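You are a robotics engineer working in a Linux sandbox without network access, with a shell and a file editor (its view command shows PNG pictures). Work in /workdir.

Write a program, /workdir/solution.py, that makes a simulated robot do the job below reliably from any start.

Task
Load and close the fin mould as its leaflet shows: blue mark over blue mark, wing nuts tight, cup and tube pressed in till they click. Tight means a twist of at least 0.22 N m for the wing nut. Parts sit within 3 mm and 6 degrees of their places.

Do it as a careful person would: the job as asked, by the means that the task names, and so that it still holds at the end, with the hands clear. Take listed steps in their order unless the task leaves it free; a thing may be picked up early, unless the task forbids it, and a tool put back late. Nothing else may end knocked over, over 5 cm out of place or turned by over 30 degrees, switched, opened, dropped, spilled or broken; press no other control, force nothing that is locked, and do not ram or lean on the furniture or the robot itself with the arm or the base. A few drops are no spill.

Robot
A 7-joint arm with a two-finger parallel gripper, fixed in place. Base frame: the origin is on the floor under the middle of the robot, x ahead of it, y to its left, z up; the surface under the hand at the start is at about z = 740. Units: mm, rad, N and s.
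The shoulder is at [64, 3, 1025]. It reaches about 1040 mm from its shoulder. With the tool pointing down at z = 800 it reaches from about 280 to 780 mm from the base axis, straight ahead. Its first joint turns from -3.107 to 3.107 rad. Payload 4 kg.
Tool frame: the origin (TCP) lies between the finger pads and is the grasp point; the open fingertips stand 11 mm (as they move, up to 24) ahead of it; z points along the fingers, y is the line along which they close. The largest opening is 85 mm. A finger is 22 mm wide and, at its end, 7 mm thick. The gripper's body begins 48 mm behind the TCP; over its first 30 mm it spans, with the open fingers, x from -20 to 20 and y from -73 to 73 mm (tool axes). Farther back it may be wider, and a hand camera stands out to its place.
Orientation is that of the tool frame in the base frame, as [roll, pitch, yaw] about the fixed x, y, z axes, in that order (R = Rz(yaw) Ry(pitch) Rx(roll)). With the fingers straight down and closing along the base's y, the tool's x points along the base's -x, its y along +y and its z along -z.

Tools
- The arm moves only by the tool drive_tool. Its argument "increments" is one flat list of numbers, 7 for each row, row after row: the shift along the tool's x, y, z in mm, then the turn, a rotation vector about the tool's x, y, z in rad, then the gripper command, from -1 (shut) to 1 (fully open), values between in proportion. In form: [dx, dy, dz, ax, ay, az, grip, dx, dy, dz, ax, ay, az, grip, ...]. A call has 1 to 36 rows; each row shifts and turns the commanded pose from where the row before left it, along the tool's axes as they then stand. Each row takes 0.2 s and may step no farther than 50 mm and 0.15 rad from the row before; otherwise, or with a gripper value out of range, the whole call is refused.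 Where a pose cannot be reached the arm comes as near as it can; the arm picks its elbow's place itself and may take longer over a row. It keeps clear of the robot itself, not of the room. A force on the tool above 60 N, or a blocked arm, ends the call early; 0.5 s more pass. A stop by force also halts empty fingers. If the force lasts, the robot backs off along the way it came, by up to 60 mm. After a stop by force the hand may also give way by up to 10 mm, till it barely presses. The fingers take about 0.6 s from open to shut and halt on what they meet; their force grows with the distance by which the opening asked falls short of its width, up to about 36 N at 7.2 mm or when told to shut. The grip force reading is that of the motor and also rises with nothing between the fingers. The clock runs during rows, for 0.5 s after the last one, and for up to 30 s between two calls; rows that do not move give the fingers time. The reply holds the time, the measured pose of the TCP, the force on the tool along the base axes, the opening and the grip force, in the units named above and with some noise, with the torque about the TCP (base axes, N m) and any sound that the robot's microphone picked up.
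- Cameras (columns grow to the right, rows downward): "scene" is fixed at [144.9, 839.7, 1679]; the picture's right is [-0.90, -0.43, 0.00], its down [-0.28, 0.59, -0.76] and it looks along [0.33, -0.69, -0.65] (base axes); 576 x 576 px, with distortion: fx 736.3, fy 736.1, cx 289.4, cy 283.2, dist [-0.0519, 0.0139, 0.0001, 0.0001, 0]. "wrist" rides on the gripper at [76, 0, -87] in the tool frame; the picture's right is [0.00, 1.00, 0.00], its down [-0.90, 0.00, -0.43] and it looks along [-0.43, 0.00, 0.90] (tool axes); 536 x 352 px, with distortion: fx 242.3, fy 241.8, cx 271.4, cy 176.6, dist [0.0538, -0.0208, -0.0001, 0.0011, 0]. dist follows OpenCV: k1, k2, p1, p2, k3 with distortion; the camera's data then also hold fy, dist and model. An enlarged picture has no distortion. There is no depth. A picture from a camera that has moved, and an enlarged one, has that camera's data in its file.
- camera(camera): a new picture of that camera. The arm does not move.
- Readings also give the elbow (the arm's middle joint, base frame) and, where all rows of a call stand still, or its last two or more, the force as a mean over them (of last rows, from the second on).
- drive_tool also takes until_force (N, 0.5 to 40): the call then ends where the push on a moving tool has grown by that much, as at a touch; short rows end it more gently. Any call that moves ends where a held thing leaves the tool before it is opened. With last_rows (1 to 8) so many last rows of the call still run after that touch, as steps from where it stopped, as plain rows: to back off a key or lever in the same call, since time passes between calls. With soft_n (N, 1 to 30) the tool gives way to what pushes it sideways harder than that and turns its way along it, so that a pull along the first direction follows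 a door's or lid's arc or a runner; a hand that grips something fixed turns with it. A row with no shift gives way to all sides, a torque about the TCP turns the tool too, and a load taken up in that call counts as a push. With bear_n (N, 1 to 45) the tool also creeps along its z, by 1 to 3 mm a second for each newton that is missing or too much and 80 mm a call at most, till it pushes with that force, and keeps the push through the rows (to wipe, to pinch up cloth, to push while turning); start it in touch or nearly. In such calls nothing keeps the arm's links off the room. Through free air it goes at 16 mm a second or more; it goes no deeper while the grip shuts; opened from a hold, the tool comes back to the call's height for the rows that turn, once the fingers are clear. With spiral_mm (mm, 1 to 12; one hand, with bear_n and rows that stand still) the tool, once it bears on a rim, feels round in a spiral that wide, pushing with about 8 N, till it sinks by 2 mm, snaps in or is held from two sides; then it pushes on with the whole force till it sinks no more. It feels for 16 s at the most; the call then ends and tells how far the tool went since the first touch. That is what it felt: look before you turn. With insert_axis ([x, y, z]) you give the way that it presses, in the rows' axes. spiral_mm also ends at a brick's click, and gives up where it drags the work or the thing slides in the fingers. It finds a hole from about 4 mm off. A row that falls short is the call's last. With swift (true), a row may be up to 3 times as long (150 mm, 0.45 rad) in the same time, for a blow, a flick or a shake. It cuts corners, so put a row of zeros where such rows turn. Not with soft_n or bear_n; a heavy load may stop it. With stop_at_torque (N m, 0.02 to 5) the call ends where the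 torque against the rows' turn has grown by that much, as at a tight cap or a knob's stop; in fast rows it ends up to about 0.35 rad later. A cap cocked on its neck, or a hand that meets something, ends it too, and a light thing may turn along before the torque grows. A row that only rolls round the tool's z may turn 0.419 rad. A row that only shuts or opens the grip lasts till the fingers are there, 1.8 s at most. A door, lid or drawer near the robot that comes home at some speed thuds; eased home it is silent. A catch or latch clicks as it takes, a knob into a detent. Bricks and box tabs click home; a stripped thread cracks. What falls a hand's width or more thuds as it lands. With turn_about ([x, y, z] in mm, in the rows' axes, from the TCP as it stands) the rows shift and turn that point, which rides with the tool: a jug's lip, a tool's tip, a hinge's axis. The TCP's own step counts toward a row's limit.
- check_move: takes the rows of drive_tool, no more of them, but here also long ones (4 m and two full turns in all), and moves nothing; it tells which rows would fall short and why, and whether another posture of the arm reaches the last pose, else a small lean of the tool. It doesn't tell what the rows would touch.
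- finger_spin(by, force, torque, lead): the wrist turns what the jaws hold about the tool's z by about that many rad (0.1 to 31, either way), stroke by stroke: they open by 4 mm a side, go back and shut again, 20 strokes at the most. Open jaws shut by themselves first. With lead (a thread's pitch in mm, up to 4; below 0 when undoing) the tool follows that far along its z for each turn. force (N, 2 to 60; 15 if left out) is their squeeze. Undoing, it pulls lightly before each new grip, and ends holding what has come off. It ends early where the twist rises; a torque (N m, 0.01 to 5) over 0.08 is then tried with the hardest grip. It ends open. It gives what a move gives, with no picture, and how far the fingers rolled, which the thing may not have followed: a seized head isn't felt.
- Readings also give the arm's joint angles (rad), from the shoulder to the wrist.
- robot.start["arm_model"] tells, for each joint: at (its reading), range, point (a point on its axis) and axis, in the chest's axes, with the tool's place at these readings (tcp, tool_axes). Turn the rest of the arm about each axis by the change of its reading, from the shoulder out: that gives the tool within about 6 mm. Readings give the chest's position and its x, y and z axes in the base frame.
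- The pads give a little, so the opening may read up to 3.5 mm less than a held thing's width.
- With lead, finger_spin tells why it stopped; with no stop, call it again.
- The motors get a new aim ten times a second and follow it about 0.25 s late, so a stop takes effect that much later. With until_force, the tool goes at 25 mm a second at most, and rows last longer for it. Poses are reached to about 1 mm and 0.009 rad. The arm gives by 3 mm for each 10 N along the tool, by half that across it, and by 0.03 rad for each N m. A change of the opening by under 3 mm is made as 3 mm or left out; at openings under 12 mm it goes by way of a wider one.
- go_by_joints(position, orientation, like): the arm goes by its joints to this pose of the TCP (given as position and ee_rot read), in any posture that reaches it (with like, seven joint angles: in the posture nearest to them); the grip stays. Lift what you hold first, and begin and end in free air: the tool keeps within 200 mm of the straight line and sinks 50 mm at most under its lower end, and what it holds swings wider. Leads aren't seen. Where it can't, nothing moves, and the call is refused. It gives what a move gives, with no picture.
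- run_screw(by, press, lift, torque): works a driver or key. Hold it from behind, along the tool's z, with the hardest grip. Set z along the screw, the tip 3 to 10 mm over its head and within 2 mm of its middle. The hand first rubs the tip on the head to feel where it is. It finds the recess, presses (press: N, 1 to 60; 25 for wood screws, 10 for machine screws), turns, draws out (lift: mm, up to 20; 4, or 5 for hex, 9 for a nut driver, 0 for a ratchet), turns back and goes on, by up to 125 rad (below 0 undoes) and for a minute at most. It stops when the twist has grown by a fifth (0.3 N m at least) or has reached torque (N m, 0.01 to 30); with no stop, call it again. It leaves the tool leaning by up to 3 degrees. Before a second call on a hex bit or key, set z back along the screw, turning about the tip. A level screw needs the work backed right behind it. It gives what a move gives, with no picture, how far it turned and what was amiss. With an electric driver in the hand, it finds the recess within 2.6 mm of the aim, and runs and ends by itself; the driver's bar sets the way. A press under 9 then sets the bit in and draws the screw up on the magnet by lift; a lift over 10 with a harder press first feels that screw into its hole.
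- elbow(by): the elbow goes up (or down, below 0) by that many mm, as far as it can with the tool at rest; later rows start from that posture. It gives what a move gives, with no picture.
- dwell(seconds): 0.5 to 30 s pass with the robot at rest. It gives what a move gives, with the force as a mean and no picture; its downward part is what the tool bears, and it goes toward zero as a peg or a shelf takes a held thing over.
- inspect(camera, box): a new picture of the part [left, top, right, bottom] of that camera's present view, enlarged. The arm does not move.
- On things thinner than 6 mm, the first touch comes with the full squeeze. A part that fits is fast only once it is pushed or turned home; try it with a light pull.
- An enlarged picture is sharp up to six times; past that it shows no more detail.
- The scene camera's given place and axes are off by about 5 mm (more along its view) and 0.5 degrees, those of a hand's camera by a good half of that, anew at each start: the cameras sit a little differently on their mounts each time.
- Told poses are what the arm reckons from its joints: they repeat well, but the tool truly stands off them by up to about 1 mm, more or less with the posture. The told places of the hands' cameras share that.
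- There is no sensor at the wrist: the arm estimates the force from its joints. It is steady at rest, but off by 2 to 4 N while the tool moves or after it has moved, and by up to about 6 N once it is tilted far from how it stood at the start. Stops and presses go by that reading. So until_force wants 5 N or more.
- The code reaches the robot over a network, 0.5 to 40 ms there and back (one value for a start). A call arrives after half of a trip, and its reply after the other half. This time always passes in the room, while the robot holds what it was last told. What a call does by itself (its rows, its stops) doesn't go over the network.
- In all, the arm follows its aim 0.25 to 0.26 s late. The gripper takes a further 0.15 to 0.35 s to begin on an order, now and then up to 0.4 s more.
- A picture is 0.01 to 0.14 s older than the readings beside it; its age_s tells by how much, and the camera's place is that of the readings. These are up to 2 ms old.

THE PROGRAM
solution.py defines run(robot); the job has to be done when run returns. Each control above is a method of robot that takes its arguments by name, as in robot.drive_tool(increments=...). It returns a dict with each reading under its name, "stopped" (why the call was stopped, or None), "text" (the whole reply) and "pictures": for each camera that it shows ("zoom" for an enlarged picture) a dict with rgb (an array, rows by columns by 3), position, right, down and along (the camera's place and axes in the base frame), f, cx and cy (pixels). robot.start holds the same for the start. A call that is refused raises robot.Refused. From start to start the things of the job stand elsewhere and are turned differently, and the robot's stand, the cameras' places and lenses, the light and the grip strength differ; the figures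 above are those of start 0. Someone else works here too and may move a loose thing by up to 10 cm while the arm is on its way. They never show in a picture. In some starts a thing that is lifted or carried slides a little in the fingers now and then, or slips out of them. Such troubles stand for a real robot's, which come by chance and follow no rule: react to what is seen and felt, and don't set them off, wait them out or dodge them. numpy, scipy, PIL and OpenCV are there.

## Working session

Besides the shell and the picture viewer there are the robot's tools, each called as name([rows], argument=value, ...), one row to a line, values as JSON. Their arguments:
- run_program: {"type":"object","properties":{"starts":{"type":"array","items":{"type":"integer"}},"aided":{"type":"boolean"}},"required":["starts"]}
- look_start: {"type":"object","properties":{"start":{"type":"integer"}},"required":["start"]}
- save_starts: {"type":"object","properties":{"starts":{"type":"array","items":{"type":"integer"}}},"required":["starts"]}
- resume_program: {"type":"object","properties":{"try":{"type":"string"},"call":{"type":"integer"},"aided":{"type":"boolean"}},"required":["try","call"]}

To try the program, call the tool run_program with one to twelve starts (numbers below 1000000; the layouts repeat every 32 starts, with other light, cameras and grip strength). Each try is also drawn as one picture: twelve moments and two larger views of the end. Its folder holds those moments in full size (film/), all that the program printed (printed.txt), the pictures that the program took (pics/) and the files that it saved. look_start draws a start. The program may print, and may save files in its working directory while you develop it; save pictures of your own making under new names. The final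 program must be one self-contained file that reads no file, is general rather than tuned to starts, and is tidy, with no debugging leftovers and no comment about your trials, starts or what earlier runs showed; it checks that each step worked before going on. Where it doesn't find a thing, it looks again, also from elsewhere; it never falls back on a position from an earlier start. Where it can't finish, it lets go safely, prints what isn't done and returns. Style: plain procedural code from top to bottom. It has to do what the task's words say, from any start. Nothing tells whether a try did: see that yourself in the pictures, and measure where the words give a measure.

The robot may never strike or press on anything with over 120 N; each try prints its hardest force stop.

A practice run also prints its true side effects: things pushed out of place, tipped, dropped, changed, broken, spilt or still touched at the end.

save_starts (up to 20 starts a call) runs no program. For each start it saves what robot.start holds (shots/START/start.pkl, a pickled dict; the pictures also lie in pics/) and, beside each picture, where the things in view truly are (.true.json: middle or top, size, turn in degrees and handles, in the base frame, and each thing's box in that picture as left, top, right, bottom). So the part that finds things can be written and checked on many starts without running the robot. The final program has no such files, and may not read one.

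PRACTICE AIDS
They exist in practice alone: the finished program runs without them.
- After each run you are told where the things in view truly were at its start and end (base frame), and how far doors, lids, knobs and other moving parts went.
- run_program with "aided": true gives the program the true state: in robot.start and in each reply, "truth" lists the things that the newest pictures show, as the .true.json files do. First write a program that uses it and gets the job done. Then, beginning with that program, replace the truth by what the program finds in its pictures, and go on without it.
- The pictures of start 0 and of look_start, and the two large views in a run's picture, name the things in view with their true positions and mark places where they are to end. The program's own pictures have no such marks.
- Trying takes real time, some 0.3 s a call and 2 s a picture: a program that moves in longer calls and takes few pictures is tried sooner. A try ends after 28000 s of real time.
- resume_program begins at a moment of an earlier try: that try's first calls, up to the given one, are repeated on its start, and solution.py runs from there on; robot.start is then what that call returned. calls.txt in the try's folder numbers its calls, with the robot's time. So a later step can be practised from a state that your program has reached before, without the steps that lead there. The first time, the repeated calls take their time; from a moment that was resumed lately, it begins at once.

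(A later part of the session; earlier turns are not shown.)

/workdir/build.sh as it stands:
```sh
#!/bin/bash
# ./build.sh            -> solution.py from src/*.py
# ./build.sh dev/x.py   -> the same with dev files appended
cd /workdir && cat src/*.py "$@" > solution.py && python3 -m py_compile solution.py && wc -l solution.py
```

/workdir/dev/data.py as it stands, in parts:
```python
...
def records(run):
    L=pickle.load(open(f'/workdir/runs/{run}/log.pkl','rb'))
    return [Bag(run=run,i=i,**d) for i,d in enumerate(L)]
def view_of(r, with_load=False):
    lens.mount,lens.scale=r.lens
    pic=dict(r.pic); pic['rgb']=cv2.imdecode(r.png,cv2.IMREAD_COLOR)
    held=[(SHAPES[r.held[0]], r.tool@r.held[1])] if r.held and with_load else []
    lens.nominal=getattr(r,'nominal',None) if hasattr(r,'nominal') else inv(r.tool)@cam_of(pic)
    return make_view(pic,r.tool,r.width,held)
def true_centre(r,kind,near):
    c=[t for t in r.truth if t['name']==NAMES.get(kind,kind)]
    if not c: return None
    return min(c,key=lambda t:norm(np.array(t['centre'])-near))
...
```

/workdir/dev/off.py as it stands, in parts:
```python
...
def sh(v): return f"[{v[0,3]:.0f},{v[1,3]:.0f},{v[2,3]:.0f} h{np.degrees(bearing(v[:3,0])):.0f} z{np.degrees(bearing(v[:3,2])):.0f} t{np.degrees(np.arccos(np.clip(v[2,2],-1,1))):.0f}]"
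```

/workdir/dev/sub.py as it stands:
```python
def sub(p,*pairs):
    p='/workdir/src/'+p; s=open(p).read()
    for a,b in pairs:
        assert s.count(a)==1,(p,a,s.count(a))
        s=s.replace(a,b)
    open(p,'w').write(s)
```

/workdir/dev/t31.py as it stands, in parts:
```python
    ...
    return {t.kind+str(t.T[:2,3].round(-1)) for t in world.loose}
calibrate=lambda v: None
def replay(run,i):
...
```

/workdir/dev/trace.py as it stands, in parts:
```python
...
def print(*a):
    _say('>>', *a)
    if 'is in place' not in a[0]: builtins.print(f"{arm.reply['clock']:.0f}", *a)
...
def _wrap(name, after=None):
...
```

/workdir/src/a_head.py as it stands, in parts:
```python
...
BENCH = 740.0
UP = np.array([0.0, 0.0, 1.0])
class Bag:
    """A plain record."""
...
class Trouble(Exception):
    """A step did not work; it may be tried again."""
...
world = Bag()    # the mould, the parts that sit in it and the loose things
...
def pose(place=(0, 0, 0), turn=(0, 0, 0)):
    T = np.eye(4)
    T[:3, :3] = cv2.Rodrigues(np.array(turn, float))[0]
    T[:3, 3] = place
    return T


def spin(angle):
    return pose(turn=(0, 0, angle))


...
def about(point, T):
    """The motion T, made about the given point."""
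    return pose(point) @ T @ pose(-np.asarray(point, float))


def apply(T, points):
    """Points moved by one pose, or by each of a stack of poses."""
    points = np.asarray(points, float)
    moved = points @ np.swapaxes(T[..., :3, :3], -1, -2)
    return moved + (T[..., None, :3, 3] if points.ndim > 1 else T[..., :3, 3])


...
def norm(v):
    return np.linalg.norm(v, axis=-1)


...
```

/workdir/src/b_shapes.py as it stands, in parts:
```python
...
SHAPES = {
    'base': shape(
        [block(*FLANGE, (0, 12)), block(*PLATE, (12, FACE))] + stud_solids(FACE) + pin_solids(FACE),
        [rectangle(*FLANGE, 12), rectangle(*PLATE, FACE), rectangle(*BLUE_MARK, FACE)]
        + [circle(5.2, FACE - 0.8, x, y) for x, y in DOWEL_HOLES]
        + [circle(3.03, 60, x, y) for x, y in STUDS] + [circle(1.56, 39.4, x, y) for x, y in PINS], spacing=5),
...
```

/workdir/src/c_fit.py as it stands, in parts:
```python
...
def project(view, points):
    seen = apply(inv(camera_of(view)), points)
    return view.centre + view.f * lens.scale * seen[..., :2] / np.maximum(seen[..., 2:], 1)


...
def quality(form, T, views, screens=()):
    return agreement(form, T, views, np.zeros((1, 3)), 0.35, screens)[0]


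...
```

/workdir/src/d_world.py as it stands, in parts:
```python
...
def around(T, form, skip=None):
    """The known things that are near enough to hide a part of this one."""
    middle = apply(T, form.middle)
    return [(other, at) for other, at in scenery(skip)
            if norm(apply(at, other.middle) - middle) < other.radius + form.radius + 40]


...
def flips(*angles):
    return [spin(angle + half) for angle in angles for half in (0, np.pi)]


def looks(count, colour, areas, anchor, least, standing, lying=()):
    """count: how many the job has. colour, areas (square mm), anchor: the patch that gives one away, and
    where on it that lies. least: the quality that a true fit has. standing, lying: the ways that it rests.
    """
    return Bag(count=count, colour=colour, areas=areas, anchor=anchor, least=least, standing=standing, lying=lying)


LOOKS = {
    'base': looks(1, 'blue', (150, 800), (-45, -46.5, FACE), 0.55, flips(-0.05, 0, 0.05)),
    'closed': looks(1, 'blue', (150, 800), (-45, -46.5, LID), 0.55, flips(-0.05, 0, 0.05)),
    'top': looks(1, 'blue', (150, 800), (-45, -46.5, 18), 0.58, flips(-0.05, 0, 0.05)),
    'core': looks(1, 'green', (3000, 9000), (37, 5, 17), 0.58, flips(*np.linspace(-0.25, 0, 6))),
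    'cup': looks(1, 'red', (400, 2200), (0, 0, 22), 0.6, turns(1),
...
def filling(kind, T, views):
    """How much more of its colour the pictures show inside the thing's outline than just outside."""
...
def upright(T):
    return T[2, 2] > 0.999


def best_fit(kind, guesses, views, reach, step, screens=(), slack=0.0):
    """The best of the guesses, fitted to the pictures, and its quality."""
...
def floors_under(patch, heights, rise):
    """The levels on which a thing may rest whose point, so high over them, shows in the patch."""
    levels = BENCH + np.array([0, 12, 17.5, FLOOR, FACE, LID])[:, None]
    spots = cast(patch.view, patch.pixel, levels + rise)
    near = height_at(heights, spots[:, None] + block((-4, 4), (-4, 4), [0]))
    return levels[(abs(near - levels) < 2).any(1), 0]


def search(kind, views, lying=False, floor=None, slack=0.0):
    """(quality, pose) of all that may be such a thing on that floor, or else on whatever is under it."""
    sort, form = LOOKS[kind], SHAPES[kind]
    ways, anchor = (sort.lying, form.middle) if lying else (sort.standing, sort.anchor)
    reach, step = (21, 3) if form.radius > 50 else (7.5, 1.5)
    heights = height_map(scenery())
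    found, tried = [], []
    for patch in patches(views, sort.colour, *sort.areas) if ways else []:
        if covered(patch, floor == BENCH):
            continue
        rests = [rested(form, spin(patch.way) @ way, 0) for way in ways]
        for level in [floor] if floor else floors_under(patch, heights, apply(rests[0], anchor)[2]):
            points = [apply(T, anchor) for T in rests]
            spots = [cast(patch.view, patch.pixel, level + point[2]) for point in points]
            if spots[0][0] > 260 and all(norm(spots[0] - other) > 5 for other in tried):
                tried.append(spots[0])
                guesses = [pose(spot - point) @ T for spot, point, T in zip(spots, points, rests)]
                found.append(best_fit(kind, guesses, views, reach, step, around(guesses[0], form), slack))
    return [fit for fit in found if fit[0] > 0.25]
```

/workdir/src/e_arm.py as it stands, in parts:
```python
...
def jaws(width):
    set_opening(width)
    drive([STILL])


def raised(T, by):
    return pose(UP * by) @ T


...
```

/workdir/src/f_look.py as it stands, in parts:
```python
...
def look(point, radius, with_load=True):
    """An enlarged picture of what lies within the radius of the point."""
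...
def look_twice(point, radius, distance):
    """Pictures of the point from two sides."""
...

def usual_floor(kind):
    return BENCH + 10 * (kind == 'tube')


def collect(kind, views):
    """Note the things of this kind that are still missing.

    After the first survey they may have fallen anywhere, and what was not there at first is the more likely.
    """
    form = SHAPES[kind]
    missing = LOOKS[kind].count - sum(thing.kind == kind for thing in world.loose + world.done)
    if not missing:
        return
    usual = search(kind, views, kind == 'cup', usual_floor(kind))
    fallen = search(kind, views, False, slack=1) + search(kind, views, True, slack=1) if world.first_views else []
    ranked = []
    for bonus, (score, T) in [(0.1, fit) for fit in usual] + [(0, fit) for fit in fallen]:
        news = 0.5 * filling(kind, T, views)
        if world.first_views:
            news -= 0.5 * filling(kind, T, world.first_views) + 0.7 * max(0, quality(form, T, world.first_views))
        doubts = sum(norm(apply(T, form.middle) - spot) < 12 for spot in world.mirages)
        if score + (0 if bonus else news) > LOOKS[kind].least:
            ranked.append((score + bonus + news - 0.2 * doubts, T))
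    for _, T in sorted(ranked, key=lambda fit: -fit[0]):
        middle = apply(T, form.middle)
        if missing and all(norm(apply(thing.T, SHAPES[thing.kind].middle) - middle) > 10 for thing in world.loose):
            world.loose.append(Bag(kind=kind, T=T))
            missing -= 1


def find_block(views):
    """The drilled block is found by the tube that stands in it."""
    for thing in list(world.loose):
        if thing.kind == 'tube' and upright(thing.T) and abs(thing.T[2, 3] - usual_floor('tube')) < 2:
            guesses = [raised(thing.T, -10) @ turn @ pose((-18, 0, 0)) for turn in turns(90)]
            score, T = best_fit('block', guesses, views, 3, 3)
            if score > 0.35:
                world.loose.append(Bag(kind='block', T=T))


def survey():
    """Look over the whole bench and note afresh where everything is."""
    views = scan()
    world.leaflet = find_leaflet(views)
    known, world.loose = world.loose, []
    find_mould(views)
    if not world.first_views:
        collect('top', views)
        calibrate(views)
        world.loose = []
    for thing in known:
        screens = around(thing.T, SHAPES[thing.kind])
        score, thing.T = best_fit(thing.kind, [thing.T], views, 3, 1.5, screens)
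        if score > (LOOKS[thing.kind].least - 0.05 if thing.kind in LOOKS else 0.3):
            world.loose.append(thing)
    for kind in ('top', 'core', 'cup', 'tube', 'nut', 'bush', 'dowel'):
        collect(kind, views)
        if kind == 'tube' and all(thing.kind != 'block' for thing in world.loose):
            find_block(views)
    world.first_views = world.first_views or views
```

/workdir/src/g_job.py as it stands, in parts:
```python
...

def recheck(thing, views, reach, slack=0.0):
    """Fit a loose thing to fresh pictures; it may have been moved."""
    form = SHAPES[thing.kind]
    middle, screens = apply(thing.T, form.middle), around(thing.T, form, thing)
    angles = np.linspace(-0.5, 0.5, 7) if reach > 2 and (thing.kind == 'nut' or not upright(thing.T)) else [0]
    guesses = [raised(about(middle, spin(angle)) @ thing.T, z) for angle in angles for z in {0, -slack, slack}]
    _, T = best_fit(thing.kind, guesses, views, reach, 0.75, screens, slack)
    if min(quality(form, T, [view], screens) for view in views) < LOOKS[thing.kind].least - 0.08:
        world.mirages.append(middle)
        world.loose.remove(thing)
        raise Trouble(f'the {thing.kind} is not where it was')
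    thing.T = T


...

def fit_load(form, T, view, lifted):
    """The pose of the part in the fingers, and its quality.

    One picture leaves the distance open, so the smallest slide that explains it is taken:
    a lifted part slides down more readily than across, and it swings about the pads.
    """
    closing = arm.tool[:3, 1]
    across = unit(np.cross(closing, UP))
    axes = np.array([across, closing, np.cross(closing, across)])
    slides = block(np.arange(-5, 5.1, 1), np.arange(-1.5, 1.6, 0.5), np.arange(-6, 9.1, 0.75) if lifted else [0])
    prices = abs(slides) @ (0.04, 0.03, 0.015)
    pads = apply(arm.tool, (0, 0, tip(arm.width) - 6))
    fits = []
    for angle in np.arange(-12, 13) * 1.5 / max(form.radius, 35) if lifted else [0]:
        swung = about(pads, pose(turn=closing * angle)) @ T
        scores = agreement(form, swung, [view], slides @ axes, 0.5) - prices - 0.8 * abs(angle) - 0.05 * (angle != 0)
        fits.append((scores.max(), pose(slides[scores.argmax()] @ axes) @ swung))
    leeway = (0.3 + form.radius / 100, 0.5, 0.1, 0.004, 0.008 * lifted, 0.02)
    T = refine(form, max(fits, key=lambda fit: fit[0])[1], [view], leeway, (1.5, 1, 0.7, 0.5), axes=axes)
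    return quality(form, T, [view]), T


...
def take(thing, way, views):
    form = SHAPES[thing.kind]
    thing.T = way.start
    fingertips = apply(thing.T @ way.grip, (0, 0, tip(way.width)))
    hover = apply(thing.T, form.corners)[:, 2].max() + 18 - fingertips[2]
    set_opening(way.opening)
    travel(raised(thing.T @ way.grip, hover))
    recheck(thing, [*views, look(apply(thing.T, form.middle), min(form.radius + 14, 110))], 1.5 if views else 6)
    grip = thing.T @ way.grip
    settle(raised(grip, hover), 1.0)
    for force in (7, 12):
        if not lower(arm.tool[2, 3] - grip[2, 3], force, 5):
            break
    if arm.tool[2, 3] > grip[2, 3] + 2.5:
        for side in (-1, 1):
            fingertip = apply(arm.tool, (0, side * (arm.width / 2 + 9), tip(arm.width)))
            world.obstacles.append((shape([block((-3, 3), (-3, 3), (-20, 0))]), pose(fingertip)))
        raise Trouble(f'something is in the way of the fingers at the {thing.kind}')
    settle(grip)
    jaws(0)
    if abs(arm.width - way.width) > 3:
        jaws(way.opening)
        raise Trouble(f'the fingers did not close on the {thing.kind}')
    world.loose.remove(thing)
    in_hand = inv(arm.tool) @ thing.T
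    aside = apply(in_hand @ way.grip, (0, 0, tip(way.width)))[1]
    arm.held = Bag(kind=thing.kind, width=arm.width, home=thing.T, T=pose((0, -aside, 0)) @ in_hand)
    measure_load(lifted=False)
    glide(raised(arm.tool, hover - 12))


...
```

```bash
cd /workdir && cat > dev/t37.py <<'EOF'
exec(open('/workdir/dev/data.py').read())
# replay close-up rechecks of fallen parts
world.leaflet=[];world.obstacles=[]
for run in sys.argv[1].split(','):
    R=records(run)
    for i,r in enumerate(R):
        if not(r.tag.endswith('examine/look_twice') and i and R[i-1].tag==r.tag): continue
        views=[view_of(R[i-1]),view_of(r)]
        world.mould=r.mould; world.done=[Bag(kind=k,seat=s) for k,s in r.done]; world.loose=[Bag(kind=k,T=T) for k,T in r.loose]
        th=min(world.loose,key=lambda t:sum(norm(project(v,apply(t.T,SHAPES[t.kind].middle))-v.size/2) for v in views)+999*(t.kind=='block'))
        form=SHAPES[th.kind]; middle,screens=apply(th.T,form.middle),around(th.T,form,th)
        angles=np.linspace(-.5,.5,7) if th.kind=='nut' or not upright(th.T) else [0]
        guesses=[raised(about(middle,spin(a))@th.T,z) for a in angles for z in (0,-3,3)]
        _,T=best_fit(th.kind,guesses,views,6,.75,screens,3)
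        line=''
        if i+1<len(R) and R[i+1].tag.endswith('take'):
            views.append(view_of(R[i+1])); _,T2=best_fit(th.kind,[T],views,1.5,.75,screens); line=f' hover {[round(quality(form,T2,[v],screens),2) for v in views]} fill {filling(th.kind,T2,views[2:]):.2f}'
        t=true_centre(r,th.kind,middle) if r.truth else None
        print(run[4:],r.i,th.kind,sh(T),'q',[round(quality(form,T,[v],screens),2) for v in views[:2]],f'fill {filling(th.kind,T,views[:2]):.2f}','err',(apply(T,form.middle)-t['centre']).round(1) if t else None,t and t['tilt'],line,flush=True)
EOF
python3 dev/t37.py 019_start4,019_start6,019_start7,019_start8,019_start10,019_start5 2>&1 | sed 's/np.float[0-9]*(\([-0-9.]*\))/\1/g' | head -50
```

```text
start4 19 dowel [609,135,746 h-155 z60 t90] q [0.48, 0.54] fill 0.67 err [ 0.5 -0.1  0.5] 90  hover [0.48, 0.53, 0.45] fill 0.53
start4 24 dowel [416,377,745 h120 z30 t90] q [0.47, 0.59] fill 0.76 err [-0.8  0.7  0.3] 90 
start4 25 dowel [416,377,743 h120 z30 t87] q [0.59, 0.45] fill 0.76 err [-0.4  0.7 -0.9] 90 
start4 26 dowel [416,377,744 h120 z30 t89] q [0.45, 0.57] fill 0.54 err [-0.7  0.8 -0.8] 90 
start4 27 dowel [415,376,744 h-156 z28 t96] q [0.49, 0.54] fill 0.59 err [-1.3 -0.6 -2.8] 90 
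start4 28 dowel [415,376,745 h-156 z28 t95] q [0.5, 0.51] fill 0.80 err [-1.1 -0.3 -1.8] 90  hover [0.54, 0.5, 0.44] fill 0.80
start6 11 dowel [482,135,774 h89 z127 t0] q [0.76, 0.75] fill 0.11 err [0.2 0.1 0.2] 0  hover [0.76, 0.75, 0.73] fill 0.09
start6 21 dowel [649,88,775 h-78 z-78 t0] q [0.74, 0.68] fill 0.15 err [-0.2 -0.4  0.5] 0  hover [0.74, 0.67, 0.71] fill 0.10
start6 39 bush [493,-221,759 h35 z93 t0] q [0.8, 0.87] fill 1.00 err [ 0.4 -0.2  1.3] 0  hover [0.81, 0.87, 0.86] fill 1.00
start7 11 dowel [443,46,774 h-66 z85 t0] q [0.78, 0.75] fill 0.10 err [-0.  -0.5  0.5] 0  hover [0.77, 0.75, 0.69] fill 0.07
start7 21 dowel [504,148,766 h-7 z-95 t0] q [0.77, 0.74] fill 0.09 err [-0.7  0.1  0.8] 0  hover [0.77, 0.72, 0.72] fill 0.08
start8 17 dowel [624,-261,747 h-179 z6 t98] q [0.41, 0.44] fill 0.00 err [  30.6 -527.    -0.6] 90 
start8 18 dowel [624,-260,747 h-180 z5 t100] q [0.47, 0.55] fill -0.01 err [  30.5 -526.6   -0.6] 90 
start8 19 dowel [623,-260,743 h179 z5 t97] q [0.54, 0.0] fill -0.01 err [  29.7 -526.6   -4.4] 90 
start8 20 dowel [616,-261,742 h34 z5 t90] q [0.0, 0.49] fill -0.02 err [  22.6 -527.4   -3.3] 90 
start8 21 dowel [616,-261,742 h34 z5 t90] q [0.49, 0.0] fill -0.02 err [  22.6 -527.4   -3.3] 90 
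start8 22 dowel [623,-261,754 h165 z5 t90] q [0.46, 0.24] fill 0.00 err [  30.3 -527.8    9.4] 90 
start8 23 dowel [623,-261,754 h-149 z4 t90] q [0.24, 0.46] fill 0.00 err [  30.4 -527.8    9.5] 90 
start8 24 dowel [624,-261,755 h-71 z6 t90] q [0.48, 0.23] fill -0.01 err [  30.4 -527.4    9.8] 90 
start8 25 dowel [624,-261,754 h-4 z6 t88] q [0.21, 0.53] fill -0.02 err [  30.9 -527.3   10.2] 90 
start5 11 dowel [679,30,770 h-98 z-119 t89] q [0.52, 0.62] fill 0.56 err [-0.6  0.2  0.5] 90  hover [0.51, 0.61, 0.0] fill 0.00
start5 22 dowel [679,30,771 h-91 z-118 t89] q [0.6, 0.65] fill 0.67 err [-0.4  0.4  1. ] 90 
start5 23 dowel [679,30,770 h-98 z-118 t88] q [0.64, 0.66] fill 0.69 err [-0.5  0.1  0.2] 90 
start5 24 dowel [679,30,770 h-87 z-118 t88] q [0.65, 0.63] fill 0.68 err [-0.4  0.2  0.3] 90 
start5 25 dowel [679,30,770 h-71 z-117 t89] q [0.64, 0.55] fill 0.71 err [-0.3  0.2  0.5] 90 
start5 26 dowel [679,30,771 h-49 z-118 t90] q [0.58, 0.63] fill 0.59 err [-0.1  0.2  0.8] 90 
start5 27 dowel [679,30,770 h-63 z-118 t89] q [0.65, 0.6] fill 0.62 err [-0.3  0.3  0.8] 90 
start5 28 dowel [679,30,770 h-55 z-118 t89] q [0.54, 0.64] fill 0.63 err [-0.4  0.2  0.5] 90 
start5 29 dowel [679,29,768 h-79 z-118 t88] q [0.65, 0.65] fill 0.66 err [-0.5 -0.5 -1. ] 90 
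start5 30 dowel [679,29,769 h-71 z-118 t88] q [0.65, 0.67] fill 0.69 err [-0.1 -0.4 -0.4] 90 
start5 31 dowel [679,30,771 h-43 z-118 t89] q [0.67, 0.57] fill 0.69 err [-0.3  0.1  0.9] 90 
start5 32 dowel [679,30,770 h-76 z-117 t89] q [0.54, 0.64] fill 0.67 err [-0.1  0.4 -0. ] 90 
start5 33 dowel [679,29,768 h-92 z-119 t88] q [0.63, 0.7] fill 0.69 err [-0.3 -0.3 -1. ] 90 
start5 34 dowel [679,30,769 h-117 z-118 t89] q [0.71, 0.67] fill 0.79 err [-0.4  0.1 -0.2] 90 
start5 35 dowel [679,30,769 h-91 z-118 t88] q [0.68, 0.65] fill 0.69 err [-0.4  0.2 -0.4] 90 
start5 36 dowel [679,30,769 h-70 z-118 t88] q [0.65, 0.63] fill 0.69 err [-0.4 -0.1 -0.1] 90 
start5 37 dowel [679,30,771 h-29 z-117 t90] q [0.63, 0.68] fill 0.79 err [-0.5  0.3  1. ] 90 
start5 38 dowel [679,30,771 h-28 z-118 t90] q [0.68, 0.59] fill 0.67 err [-0.5  0.4  0.9] 90 
start5 39 dowel [680,30,771 h-49 z-118 t89] q [0.58, 0.56] fill 0.54 err [0.3 0.6 1.6] 90 
start5 40 dowel [680,30,772 h-6 z-119 t91] q [0.6, 0.51] fill 0.67 err [0.5 0.5 1.8] 90 
```

```bash
cd /workdir && python3 - <<'EOF'
exec(open('/workdir/dev/sub.py').read())
sub('d_world.py',
("""def looks(count,""",
"""def leaning(*angles):
    \"\"\"The ways of a flat part that rests with one side on something.\"\"\"
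    tilts = [pose(turn=side * np.array(turn)) for side in (-1, 1)
             for turn in ((0.15, 0, 0), (0.35, 0, 0), (0, 0.1, 0), (0, 0.22, 0))]
    return [flip @ tilt for flip in flips(*angles) for tilt in tilts]


def looks(count,"""),
("0.58, flips(-0.05, 0, 0.05)),\n    'core'", "0.58, flips(-0.05, 0, 0.05), leaning(-0.05, 0, 0.05)),\n    'core'"),
("""0.58, flips(*np.linspace(-0.25, 0, 6))),""", """0.58, flips(*np.linspace(-0.25, 0, 6)),
                  leaning(-0.2, -0.12, -0.04)),"""),
("""    return levels[(abs(near - levels) < 2).any(1), 0]""", """    return {BENCH, *levels[(abs(near - levels) < 2).any(1), 0]}"""),
("""    ways, anchor = (sort.lying, form.middle) if lying else (sort.standing, sort.anchor)
""", """    ways = sort.lying if lying else sort.standing
    anchor = form.middle if lying and form.radius < 50 else sort.anchor
"""),
("sort.colour, *sort.areas) if ways else []:", "sort.colour, *sort.areas):"),
)
sub('f_look.py',
("""def usual_floor(kind):
    return BENCH + 10 * (kind == 'tube')
""",
"""def usual_floor(kind):
    return BENCH + 10 * (kind == 'tube')


def middle_of(thing):
    return apply(thing.T, SHAPES[thing.kind].middle)


def doubts(thing):
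    \"\"\"How often a thing at this spot has turned out not to be there.\"\"\"
    return sum(norm(middle_of(thing) - spot) < 12 for spot in world.mirages)


def recheck(thing, views, reach, slack=0.0):
    \"\"\"Fit a loose thing to fresh pictures; it may have been moved.\"\"\"
    form = SHAPES[thing.kind]
    middle, screens = middle_of(thing), around(thing.T, form, thing)
    angles = np.linspace(-0.5, 0.5, 7) if reach > 2 and (thing.kind == 'nut' or not upright(thing.T)) else [0]
    guesses = [raised(about(middle, spin(angle)) @ thing.T, z) for angle in angles for z in {0, -slack, slack}]
    _, T = best_fit(thing.kind, guesses, views, reach, 0.75, screens, slack)
    colourless = form.radius < 50 and not upright(T) and filling(thing.kind, T, views) < 0.2
    if min(quality(form, T, [view], screens) for view in views) < LOOKS[thing.kind].least - 0.08 + 0.14 * colourless:
        world.mirages.append(middle)
        raise Trouble(f'the {thing.kind} is not where it was')
    thing.T = T


def examine(thing):
    \"\"\"Measure a thing from two sides unless it stands as such things do; give the pictures.\"\"\"
    radius = SHAPES[thing.kind].radius
    if upright(thing.T) and abs(thing.T[2, 3] - usual_floor(thing.kind)) < 0.5:
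        return []
    views = look_twice(middle_of(thing), radius + 14, 175 + radius / 2)
    recheck(thing, views, 6, 3)
    return views


def borne_out(thing):
    try:
        examine(thing)
    except Trouble:
        return False
    return True
"""),
("""        doubts = sum(norm(apply(T, form.middle) - spot) < 12 for spot in world.mirages)
        if score + (0 if bonus else news) > LOOKS[kind].least:
            ranked.append((score + bonus + news - 0.2 * doubts, T))
    for _, T in sorted(ranked, key=lambda fit: -fit[0]):
        middle = apply(T, form.middle)
        if missing and all(norm(apply(thing.T, SHAPES[thing.kind].middle) - middle) > 10 for thing in world.loose):
            world.loose.append(Bag(kind=kind, T=T))
            missing -= 1
""",
"""        thing = Bag(kind=kind, T=T)
        if score + (0 if bonus else news) > LOOKS[kind].least:
            ranked.append((score + bonus + news - 0.2 * doubts(thing), thing))
    tried = []
    for _, thing in sorted(ranked, key=lambda fit: -fit[0]):
        apart = all(norm(middle_of(other) - middle_of(thing)) > 10 for other in world.loose + tried)
        if missing and apart and len(tried) < 5:
            tried.append(thing)
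            if not world.first_views or borne_out(thing):
                world.loose.append(thing)
                missing -= 1
"""),
("""        if score > (LOOKS[thing.kind].least - 0.05 if thing.kind in LOOKS else 0.3):""",
 """        if score > (LOOKS[thing.kind].least - 0.05 if thing.kind in LOOKS else 0.3) and not doubts(thing):"""),
)
s=open('/workdir/src/g_job.py').read()
a=s.index('def recheck(thing'); b=s.index('def fit_load')
s=s[:a]+s[b:]
open('/workdir/src/g_job.py','w').write(s)
sub('g_job.py',
("""        jaws(way.opening)
        raise Trouble(f'the fingers did not close""", """        jaws(way.opening)
        world.mirages.append(middle_of(thing))
        raise Trouble(f'the fingers did not close"""),
("look(apply(thing.T, form.middle), min(form.radius + 14, 110))", "look(middle_of(thing), min(form.radius + 14, 110))"),
)
EOF
cat dev/t12.py; sed -i 's/^calibrate=lambda v: None/calibrate=lambda v: None; borne_out=lambda t: True/' dev/t31.py; ./build.sh
```

```text
exec(open('/workdir/dev/off.py').read())
# offline survey replay: t12.py run  [done kinds per later scan, comma separated count of steps done]
for run in sys.argv[1].split(','):
    S=scans(run); print(run,len(S),'scans')
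    world.mould=None; world.scans=0; world.first_views=[]
    world.done, world.loose, world.leaflet, world.obstacles, world.mirages = [], [], [], [], []
    calibrate=lambda v: None
    for sv in S[:1]:
        scan=lambda: sv
        t=time.time(); survey(); print(sh(world.mould),' '.join(t.kind+sh(t.T) for t in world.loose),'leaflet',[sh(T) for f,T in world.leaflet],f'{time.time()-t:.1f}s')
1537 solution.py
```

```bash
cd /workdir && (python3 dev/t12.py 015_start0,015_start1,015_start2,015_start6,015_start9,015_start18 > /tmp/a.txt 2>&1 & python3 dev/t12.py 018_start1,018_start18,019_start4,019_start5,019_start7,019_start8,019_start10 > /tmp/b.txt 2>&1; wait); cat /tmp/a.txt /tmp/b.txt | sed 's/ h[-0-9]* z[-0-9]* t0\]/]/g' | cut -c1-420
```

```text
015_start0 2 scans
[557,44,740] top[606,222,740] core[514,-339,740] cup[616,-185,754 h56 z-13 t89] tube[704,-299,750] block[704,-279,740] nut[626,-282,740] nut[791,-378,740] bush[732,-108,740] bush[785,-184,740] dowel[531,-173,740] dowel[746,21,740] leaflet ['[864,-78,740]'] 10.1s
015_start1 6 scans
[640,110,740] top[617,408,740] core[467,-162,740] cup[654,-285,755 h-6 z-90 t90] tube[709,-176,750] block[718,-158,740] nut[562,-165,740] nut[586,-83,740] bush[460,22,740] bush[434,-21,740] dowel[509,-37,740] dowel[428,30,740] leaflet ['[810,-98,740]'] 10.2s
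015_start2 1 scans
[571,61,740] top[587,352,740] core[535,-143,740] cup[737,-231,757 h49 z10 t87] tube[705,-191,750] block[705,-171,740] nut[493,-232,740] nut[639,-157,740] bush[543,-222,740] bush[745,25,740] dowel[715,-344,740] dowel[728,-41,740] leaflet ['[832,-113,740]'] 12.3s
015_start6 3 scans
[553,96,740] top[516,346,740] core[529,-172,740] cup[739,-340,757 h67 z11 t88] tube[742,-222,750] block[739,-202,740] nut[630,-338,740] nut[802,-19,740] bush[501,-328,740] bush[492,-361,740] dowel[546,-86,740] dowel[648,-151,740] leaflet ['[880,-26,740]'] 10.3s
015_start9 2 scans
[605,53,740] top[446,249,740] core[431,-410,740] cup[739,-146,754 h-79 z173 t90] tube[609,-361,750] block[603,-342,740] nut[583,-199,740] nut[511,-349,740] bush[567,-122,740] bush[442,-138,740] dowel[502,-204,740] dowel[458,-263,740] leaflet ['[810,-61,740]'] 10.1s
015_start18 3 scans
[680,15,740] top[564,353,740] core[447,-313,740] cup[745,-183,756 h-160 z89 t91] tube[706,-247,750] block[705,-227,740] nut[525,-230,740] nut[821,-165,740] bush[637,-353,740] bush[516,-165,740] dowel[403,-179,740] dowel[642,-206,740] leaflet ['[876,-13,740]'] 10.8s
018_start1 2 scans
[640,109,740] top[618,408,740] core[467,-164,740] cup[654,-286,757 h19 z-90 t92] tube[709,-177,750] block[718,-160,740] nut[563,-167,740] nut[586,-84,740] bush[459,21,740] bush[434,-22,740] dowel[509,-38,740] dowel[427,29,740] leaflet ['[810,-98,740]'] 10.4s
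018_start18 1 scans
[680,14,740] top[564,352,740] core[447,-314,740] cup[745,-184,757 h-31 z88 t91] tube[705,-248,750] block[705,-228,740] nut[525,-231,740] nut[821,-167,740] bush[637,-355,740] bush[516,-166,740] dowel[403,-180,740] dowel[642,-207,740] leaflet ['[876,-13,740]'] 11.5s
019_start4 11 scans
[473,95,740] top[556,408,740] core[408,-233,740] cup[616,-9,756 h11 z12 t89] tube[655,-148,750] block[655,-128,740] nut[579,-217,740] nut[632,92,740] bush[465,-66,740] bush[630,144,740] dowel[521,-141,740] dowel[620,238,740] leaflet ['[701,-183,740]'] 16.7s
019_start5 12 scans
[659,61,740] top[443,172,740] core[369,-236,740] cup[453,-293,755 h13 z126 t92] tube[660,-253,750] block[658,-233,740] nut[523,-259,740] nut[522,3,740] bush[583,-293,740] bush[540,-167,740] dowel[533,-110,740] dowel[756,-208,740] leaflet ['[816,12,740]'] 11.5s
019_start7 14 scans
[488,143,740] top[480,428,740] core[417,-137,740] cup[518,-242,760 h141 z40 t91] tube[678,-96,750] block[672,-77,740] nut[674,185,740] nut[492,-109,740] bush[517,-172,740] bush[664,121,740] dowel[582,-35,740] dowel[470,-57,740] leaflet ['[782,59,740]'] 16.5s
019_start8 11 scans
[427,157,740] top[684,292,740] core[507,-12,740] cup[679,28,756 h-12 z87 t91] tube[630,-184,750] block[628,-164,740] nut[599,111,740] nut[464,-254,740] bush[647,148,740] bush[701,-250,740] dowel[636,97,740] dowel[701,-58,740] leaflet ['[783,47,740]'] 12.5s
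019_start10 11 scans
[538,42,740] top[531,302,740] core[388,126,740] cup[597,-113,759 h-14 z-157 t93] tube[667,-130,750] block[666,-110,740] nut[679,151,740] nut[738,-54,740] bush[502,-135,740] bush[412,-32,740] dowel[472,-194,740] dowel[406,-106,740] leaflet ['[796,0,740]'] 17.3s
```

```bash
cd /workdir && cat >> dev/drops.py <<'EOF'
SKIP_KINDS = ()
STOP_AFTER = 10
_do_step = do_step
def do_step(step):
    if step.kind in SKIP_KINDS or step.setbacks >= 4 or len(world.done) >= STOP_AFTER:
        if step.setbacks >= 4: print('GIVING UP ON', step.kind)
        if step.setbacks >= 4 and step.kind == 'top': step.setbacks = 99; raise Trouble('stop')
        world.done.append(step); return
    _do_step(step)
_collect = collect
def collect(kind, views):
    if LOOKS[kind].count > sum(thing.kind == kind for thing in world.loose + world.done): _collect(kind, views)
_wrap('borne_out')
EOF
cat > dev/modeA.py <<'EOF'
SKIP_KINDS = ('dowel', 'bush')
EOF
cat > dev/modeB.py <<'EOF'
STOP_AFTER = 4
EOF
./build.sh dev/trace.py dev/collect.py dev/drops.py dev/modeA.py
```

```text
1686 solution.py
```

run_program(starts=[3,11,12,13,15,16], aided=true)

```text
start 3: the program ran to its end; ended at 1101 s after 955 calls; force stops 0; side effects: none; picture: runs/020_start3/film.png
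truly, at the start (base frame, mm): fin mould middle [491.0, 72.0, 770.0], turned -91.0 degrees; steel dowel middle [618.0, -44.0, 758.0], turned 29.0 degrees; steel dowel middle [427.0, -137.0, 758.0], turned 36.0 degrees; brass bush middle [628.0, 137.0, 749.0], turned -159.0 degrees; brass bush middle [437.0, -183.0, 749.0], turned 164.0 degrees; green fin core middle [351.0, -129.0, 749.0], turned -89.0 degrees; mould top middle [427.0, 397.0, 764.0], turned 145.0 degrees; wing nut middle [468.0, -97.0, 751.0], turned -9.0 degrees; wing nut middle [353.0, -1.0, 751.0], turned 27.0 degrees; red pouring cup middle [518.0, -210.0, 755.0], turned 22.0 degrees; white vent tube middle [618.0, -208.0, 775.0], turned -99.0 degrees
truly, at the end (base frame, mm): fin mould middle [555.0, 350.0, 770.0], turned -77.0 degrees; steel dowel middle [618.0, -44.0, 758.0], turned 29.0 degrees; steel dowel middle [427.0, -137.0, 758.0], turned 36.0 degrees; brass bush middle [628.0, 137.0, 749.0], turned -159.0 degrees; brass bush middle [437.0, -183.0, 749.0], turned 164.0 degrees; green fin core middle [555.0, 350.0, 774.0], turned -77.0 degrees; mould top middle [556.0, 350.0, 798.0], turned -77.0 degrees; wing nut middle [569.0, 257.0, 803.0], turned -77.0 degrees; wing nut middle [527.0, 440.0, 803.0], turned 120.0 degrees; red pouring cup middle [479.0, -126.0, 759.0], turned 118.0 degrees; white vent tube middle [580.0, 303.0, 809.0], turned 54.0 degrees; fin mould leaflet middle [821.0, 109.0, 873.0], turned -79.0 degrees
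truly, parts that move: brown mailer left inner wall turns from 90 (shut) to 0 (open) degrees: 0 at the start, 0 to 0 on the way, 0 at the end; brown mailer left wall top turns from 90 (shut) to 0 (open) degrees: 0 at the start, 0 to 0 on the way, 0 at the end; brown mailer left back ear turns from 90 (shut) to 0 (open) degrees: 0 at the start, 0 to 0 on the way, 0 at the end; brown mailer left lid wing turns from 90 (shut) to 0 (open) degrees: 0 at the start, 0 to 0 on the way, 0 at the end; brown mailer left outer wall turns from 90 (shut) to 0 (open) degrees: -0 at the start, -0 to -0 on the way, -0 at the end
71 At the core: the core was dropped
163 At the top: the top was dropped
267 At the nut: the nut was dropped
510 At the nut: the nut was dropped
627 At the nut: the mould is not where it was
634 While putting back: the nut slipped out of the fingers
867 At the cup: the cup was dropped
899 At the cup: no cup is to be seen
935 At the cup: no cup is to be seen
967 At the cup: no cup is to be seen
998 GIVING UP ON cup
1020 At the tube: the tube was dropped
1101 The mould is loaded and closed.

start 11: the program ran to its end; ended at 1075 s after 912 calls; force stops 0; side effects: none; picture: runs/020_start11/film.png
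truly, at the start (base frame, mm): fin mould middle [502.0, 8.0, 770.0], turned -88.0 degrees; steel dowel middle [676.0, -17.0, 758.0], turned 72.0 degrees; steel dowel middle [374.0, -62.0, 758.0], turned -118.0 degrees; brass bush middle [477.0, -208.0, 749.0], turned 51.0 degrees; brass bush middle [626.0, 118.0, 749.0], turned -136.0 degrees; green fin core middle [387.0, -325.0, 749.0], turned -40.0 degrees; mould top middle [427.0, 326.0, 764.0], turned 74.0 degrees; wing nut middle [386.0, -219.0, 751.0], turned -81.0 degrees; wing nut middle [668.0, -189.0, 751.0], turned -72.0 degrees; red pouring cup middle [601.0, -363.0, 759.0], turned 3.0 degrees; white vent tube middle [598.0, -267.0, 775.0], turned -93.0 degrees
truly, at the end (base frame, mm): fin mould middle [500.0, 9.0, 770.0], turned -88.0 degrees; steel dowel middle [676.0, -17.0, 758.0], turned 72.0 degrees; steel dowel middle [374.0, -62.0, 758.0], turned -118.0 degrees; brass bush middle [477.0, -208.0, 749.0], turned 51.0 degrees; brass bush middle [626.0, 118.0, 749.0], turned -136.0 degrees; green fin core middle [499.0, 8.0, 774.0], turned -89.0 degrees; mould top middle [500.0, 9.0, 798.0], turned -89.0 degrees; wing nut middle [490.0, 103.0, 803.0], turned 90.0 degrees; wing nut middle [495.0, -85.0, 803.0], turned 76.0 degrees; red pouring cup middle [490.0, 59.0, 804.0], turned -33.0 degrees; white vent tube middle [510.0, -34.0, 813.0], turned -150.0 degrees; drilled block middle [599.0, -249.0, 749.0], turned -93.0 degrees; fin mould leaflet middle [845.0, -49.0, 873.0], turned -83.0 degrees; zinc anode middle [415.0, -430.0, 748.0], turned -10.0 degrees; black cleat middle [535.0, -430.0, 748.0], turned 5.0 degrees
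truly, parts that move: brown mailer left inner wall turns from 90 (shut) to 0 (open) degrees: 0 at the start, 0 to 0 on the way, 0 at the end; brown mailer left wall top turns from 90 (shut) to 0 (open) degrees: 0 at the start, 0 to 0 on the way, 0 at the end; brown mailer left back ear turns from 90 (shut) to 0 (open) degrees: 0 at the start, 0 to 0 on the way, 0 at the end; brown mailer left lid wing turns from 90 (shut) to 0 (open) degrees: 0 at the start, 0 to 0 on the way, 0 at the end; brown mailer left front ear turns from 90 (shut) to 0 (open) degrees: -0 at the start, -0 to -0 on the way, -0 at the end; brown mailer front wall turns from 90 (shut) to 0 (open) degrees: 0 at the start, 0 to 0 on the way, 0 at the end; brown mailer left outer wall turns from 90 (shut) to 0 (open) degrees: -0 at the start, -0 to -0 on the way, -0 at the end; brown mailer lid turns from 90 (shut) to 0 (open) degrees: -0 at the start, -0 to -0 on the way, -0 at the end
67 At the core: the core was dropped
166 At the top: the top was dropped
255 At the nut: the nut was dropped
498 At the nut: the nut was dropped
750 At the cup: the cup was dropped
898 At the tube: the tube was dropped
946 At the tube: no tube is to be seen
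990 At the tube: no tube is to be seen
1033 At the tube: no tube is to be seen
1074 GIVING UP ON tube
1075 The mould is loaded and closed.

start 12: the program ran to its end; ended at 1054 s after 808 calls; force stops 0; side effects: none; picture: runs/020_start12/film.png
truly, at the start (base frame, mm): fin mould middle [526.0, 65.0, 770.0], turned -93.0 degrees; steel dowel middle [382.0, 170.0, 758.0], turned 139.0 degrees; steel dowel middle [393.0, 109.0, 758.0], turned 32.0 degrees; brass bush middle [406.0, -72.0, 749.0], turned -163.0 degrees; brass bush middle [623.0, -125.0, 749.0], turned -44.0 degrees; green fin core middle [530.0, -219.0, 749.0], turned 38.0 degrees; mould top middle [660.0, 289.0, 764.0], turned -2.0 degrees; wing nut middle [650.0, 75.0, 751.0], turned -97.0 degrees; wing nut middle [566.0, -109.0, 751.0], turned 124.0 degrees; red pouring cup middle [738.0, -41.0, 755.0], turned -143.0 degrees; white vent tube middle [715.0, -172.0, 775.0], turned -78.0 degrees; drilled block middle [711.0, -154.0, 749.0], turned -78.0 degrees; fin mould leaflet middle [902.0, -57.0, 873.0], turned -83.0 degrees; black cleat middle [585.0, -380.0, 748.0], turned 5.0 degrees; zinc anode middle [465.0, -380.0, 748.0], turned -10.0 degrees
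truly, at the end (base frame, mm): fin mould middle [525.0, 65.0, 770.0], turned -92.0 degrees; steel dowel middle [382.0, 170.0, 758.0], turned 139.0 degrees; steel dowel middle [393.0, 109.0, 758.0], turned 32.0 degrees; brass bush middle [406.0, -72.0, 749.0], turned -163.0 degrees; brass bush middle [623.0, -125.0, 749.0], turned -44.0 degrees; green fin core middle [524.0, 63.0, 774.0], turned -92.0 degrees; mould top middle [524.0, 64.0, 798.0], turned -92.0 degrees; wing nut middle [513.0, -29.0, 803.0], turned -89.0 degrees; red pouring cup middle [518.0, 115.0, 804.0], turned 0.0 degrees; white vent tube middle [535.0, 12.0, 809.0], turned 157.0 degrees; drilled block middle [711.0, -154.0, 749.0], turned -78.0 degrees; fin mould leaflet middle [902.0, -57.0, 873.0], turned -83.0 degrees; zinc anode middle [465.0, -380.0, 748.0], turned -10.0 degrees; black cleat middle [585.0, -380.0, 748.0], turned 5.0 degrees
truly, parts that move: brown mailer left inner wall turns from 90 (shut) to 0 (open) degrees: 0 at the start, 0 to 0 on the way, 0 at the end; brown mailer left wall top turns from 90 (shut) to 0 (open) degrees: 0 at the start, 0 to 0 on the way, 0 at the end; brown mailer left outer wall turns from 90 (shut) to 0 (open) degrees: -0 at the start, -0 to -0 on the way, -0 at the end
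85 At the core: the core was dropped
189 At the top: the top was dropped
310 At the nut: the nut was dropped
546 At the nut: the nut was dropped
801 At the cup: the cup was dropped
921 At the tube: the tube was dropped
1054 The mould is loaded and closed.

start 13: the program ran to its end; ended at 953 s after 753 calls; force stops 0; side effects: none; picture: runs/020_start13/film.png
truly, at the start (base frame, mm): fin mould middle [520.0, 228.0, 770.0], turned -15.0 degrees; steel dowel middle [487.0, -69.0, 758.0], turned 88.0 degrees; steel dowel middle [559.0, -66.0, 758.0], turned 80.0 degrees; brass bush middle [708.0, -89.0, 749.0], turned -141.0 degrees; brass bush middle [751.0, -67.0, 749.0], turned 78.0 degrees; green fin core middle [362.0, -152.0, 749.0], turned 168.0 degrees; mould top middle [465.0, 452.0, 764.0], turned -23.0 degrees; wing nut middle [485.0, -167.0, 751.0], turned 44.0 degrees; wing nut middle [454.0, 76.0, 751.0], turned 98.0 degrees; red pouring cup middle [369.0, -64.0, 755.0], turned 63.0 degrees; white vent tube middle [606.0, -52.0, 775.0], turned -90.0 degrees; drilled block middle [606.0, -34.0, 749.0], turned -90.0 degrees
truly, at the end (base frame, mm): fin mould middle [520.0, 228.0, 770.0], turned -15.0 degrees; steel dowel middle [487.0, -69.0, 758.0], turned 88.0 degrees; steel dowel middle [559.0, -66.0, 758.0], turned 80.0 degrees; brass bush middle [708.0, -89.0, 749.0], turned -141.0 degrees; brass bush middle [751.0, -67.0, 749.0], turned 78.0 degrees; mould top middle [520.0, 228.0, 798.0], turned -15.0 degrees; wing nut middle [609.0, 196.0, 803.0], turned 107.0 degrees; wing nut middle [428.0, 245.0, 803.0], turned 119.0 degrees; red pouring cup middle [470.0, 234.0, 804.0], turned 53.0 degrees; white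 vent tube middle [574.0, 227.0, 809.0], turned -121.0 degrees; fin mould leaflet middle [797.0, 245.0, 873.0], turned -88.0 degrees; drilled block middle [606.0, -34.0, 749.0], turned -90.0 degrees
truly, parts that move: brown mailer left inner wall turns from 90 (shut) to 0 (open) degrees: 0 at the start, 0 to 0 on the way, 0 at the end; brown mailer left wall top turns from 90 (shut) to 0 (open) degrees: 0 at the start, 0 to 0 on the way, 0 at the end; brown mailer left back ear turns from 90 (shut) to 0 (open) degrees: 0 at the start, 0 to 0 on the way, 0 at the end; brown mailer left lid wing turns from 90 (shut) to 0 (open) degrees: 0 at the start, 0 to 0 on the way, 0 at the end; brown mailer left outer wall turns from 90 (shut) to 0 (open) degrees: -0 at the start, -0 to -0 on the way, -0 at the end
70 At the core: the core was dropped
216 At the nut: the nut was dropped
487 At the nut: the nut was dropped
756 At the cup: the cup was dropped
864 At the tube: the tube was dropped
952 The mould is loaded and closed.

start 15: the program ran to its end; ended at 912 s after 790 calls; force stops 0; side effects: none; picture: runs/020_start15/film.png
truly, at the start (base frame, mm): fin mould middle [644.0, 105.0, 770.0], turned -179.0 degrees; steel dowel middle [634.0, -290.0, 758.0], turned -137.0 degrees; steel dowel middle [476.0, 9.0, 758.0], turned 109.0 degrees; brass bush middle [574.0, -259.0, 749.0], turned -90.0 degrees; brass bush middle [504.0, -167.0, 749.0], turned 67.0 degrees; green fin core middle [483.0, -277.0, 749.0], turned 80.0 degrees; mould top middle [667.0, 281.0, 764.0], turned 1.0 degrees; wing nut middle [677.0, -12.0, 751.0], turned 89.0 degrees; wing nut middle [551.0, -155.0, 751.0], turned 128.0 degrees; red pouring cup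 middle [449.0, -89.0, 755.0], turned -65.0 degrees; white vent tube middle [707.0, -259.0, 775.0], turned -80.0 degrees; zinc anode middle [515.0, -430.0, 748.0], turned -10.0 degrees; black cleat middle [635.0, -430.0, 748.0], turned 5.0 degrees; drilled block middle [704.0, -241.0, 749.0], turned -80.0 degrees; brown mailer left inner wall middle [530.0, -546.0, 741.0], turned to 0.0 degrees (shut 90.0, open 0.0); brown mailer left wall top middle [530.0, -580.0, 741.0], turned to 0.0 degrees (shut 90.0, open 0.0)
truly, at the end (base frame, mm): fin mould middle [619.0, 210.0, 770.0], turned -128.0 degrees; steel dowel middle [634.0, -290.0, 758.0], turned -137.0 degrees; steel dowel middle [476.0, 9.0, 758.0], turned 109.0 degrees; brass bush middle [574.0, -259.0, 749.0], turned -90.0 degrees; brass bush middle [504.0, -167.0, 749.0], turned 67.0 degrees; mould top middle [619.0, 209.0, 798.0], turned -128.0 degrees; wing nut middle [671.0, 289.0, 808.0], turned -36.0 degrees; wing nut middle [555.0, 140.0, 803.0], turned -76.0 degrees; red pouring cup middle [643.0, 253.0, 804.0], turned 92.0 degrees; white vent tube middle [597.0, 160.0, 809.0], turned -85.0 degrees; fin mould leaflet middle [921.0, 30.0, 873.0], turned -98.0 degrees
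truly, parts that move: brown mailer left inner wall turns from 90 (shut) to 0 (open) degrees: 0 at the start, 0 to 0 on the way, 0 at the end; brown mailer left wall top turns from 90 (shut) to 0 (open) degrees: 0 at the start, 0 to 0 on the way, 0 at the end; brown mailer left outer wall turns from 90 (shut) to 0 (open) degrees: -0 at the start, -0 to -0 on the way, -0 at the end
76 At the core: the core was dropped
178 At the top: the top was dropped
260 At the nut: the nut was dropped
329 At the nut: the nut slipped out of the fingers
331 At the nut: stopped in row 1: the held thing left the tool; the commanded pose is now the measured one
374 At the nut: no way to bring the nut to the mould
402 GIVING UP ON nut
430 At the nut: the nut was dropped
675 At the cup: the cup was dropped
829 At the tube: the tube was dropped
912 The mould is loaded and closed.

start 16: the program ran to its end; ended at 1345 s after 1069 calls; force stops 0; side effects: none; picture: runs/020_start16/film.png
truly, at the start (base frame, mm): fin mould middle [623.0, 107.0, 770.0], turned -165.0 degrees; steel dowel middle [455.0, -32.0, 758.0], turned 117.0 degrees; steel dowel middle [550.0, -254.0, 758.0], turned -82.0 degrees; brass bush middle [439.0, 81.0, 749.0], turned 171.0 degrees; brass bush middle [710.0, -28.0, 749.0], turned 32.0 degrees; green fin core middle [401.0, -143.0, 749.0], turned -83.0 degrees; mould top middle [448.0, 375.0, 764.0], turned 108.0 degrees; wing nut middle [745.0, -133.0, 751.0], turned 54.0 degrees; wing nut middle [534.0, -152.0, 751.0], turned -84.0 degrees; red pouring cup middle [507.0, -228.0, 755.0], turned -174.0 degrees; white vent tube middle [645.0, -139.0, 775.0], turned -86.0 degrees; drilled block middle [644.0, -122.0, 749.0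], turned -86.0 degrees; zinc anode middle [465.0, -330.0, 748.0], turned -10.0 degrees
truly, at the end (base frame, mm): fin mould middle [622.0, 107.0, 770.0], turned -164.0 degrees; steel dowel middle [455.0, -32.0, 758.0], turned 117.0 degrees; steel dowel middle [550.0, -254.0, 758.0], turned -82.0 degrees; brass bush middle [439.0, 81.0, 749.0], turned 171.0 degrees; brass bush middle [710.0, -28.0, 749.0], turned 32.0 degrees; green fin core middle [571.0, -4.0, 756.0], turned -163.0 degrees; mould top middle [622.0, 107.0, 798.0], turned -164.0 degrees; wing nut middle [710.0, 141.0, 803.0], turned 83.0 degrees; wing nut middle [529.0, 89.0, 803.0], turned 90.0 degrees; red pouring cup middle [667.0, 129.0, 804.0], turned -156.0 degrees; white vent tube middle [575.0, 81.0, 809.0], turned -179.0 degrees; drilled block middle [644.0, -121.0, 749.0], turned -86.0 degrees; fin mould leaflet middle [916.0, 77.0, 873.0], turned -86.0 degrees
truly, parts that move: brown mailer left inner wall turns from 90 (shut) to 0 (open) degrees: 0 at the start, 0 to 0 on the way, 0 at the end; brown mailer left wall top turns from 90 (shut) to 0 (open) degrees: 0 at the start, 0 to 0 on the way, 0 at the end; brown mailer left back ear turns from 90 (shut) to 0 (open) degrees: 0 at the start, 0 to 0 on the way, 0 at the end; brown mailer left outer wall turns from 90 (shut) to 0 (open) degrees: -0 at the start, -0 to -0 on the way, -0 at the end; brown mailer left front ear turns from 90 (shut) to 0 (open) degrees: -0 at the start, -0 to -0 on the way, -0 at the end; brown mailer left lid wing turns from 90 (shut) to 0 (open) degrees: 0 at the start, 0 to 0 on the way, 0 at the end
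80 At the core: the core was dropped
122 At the core: no way to bring the core to the mould
162 At the core: no way to bring the core to the mould
199 At the core: no way to bring the core to the mould
230 GIVING UP ON core
247 At the top: the top was dropped
338 At the nut: the nut was dropped
604 At the nut: the nut was dropped
872 At the cup: the cup was dropped
970 At the tube: the tube was dropped
1089 At the tube: it found no way there; nothing moved
1183 At the tube: the tube slipped out of the fingers
1345 The mould is loaded and closed.
```

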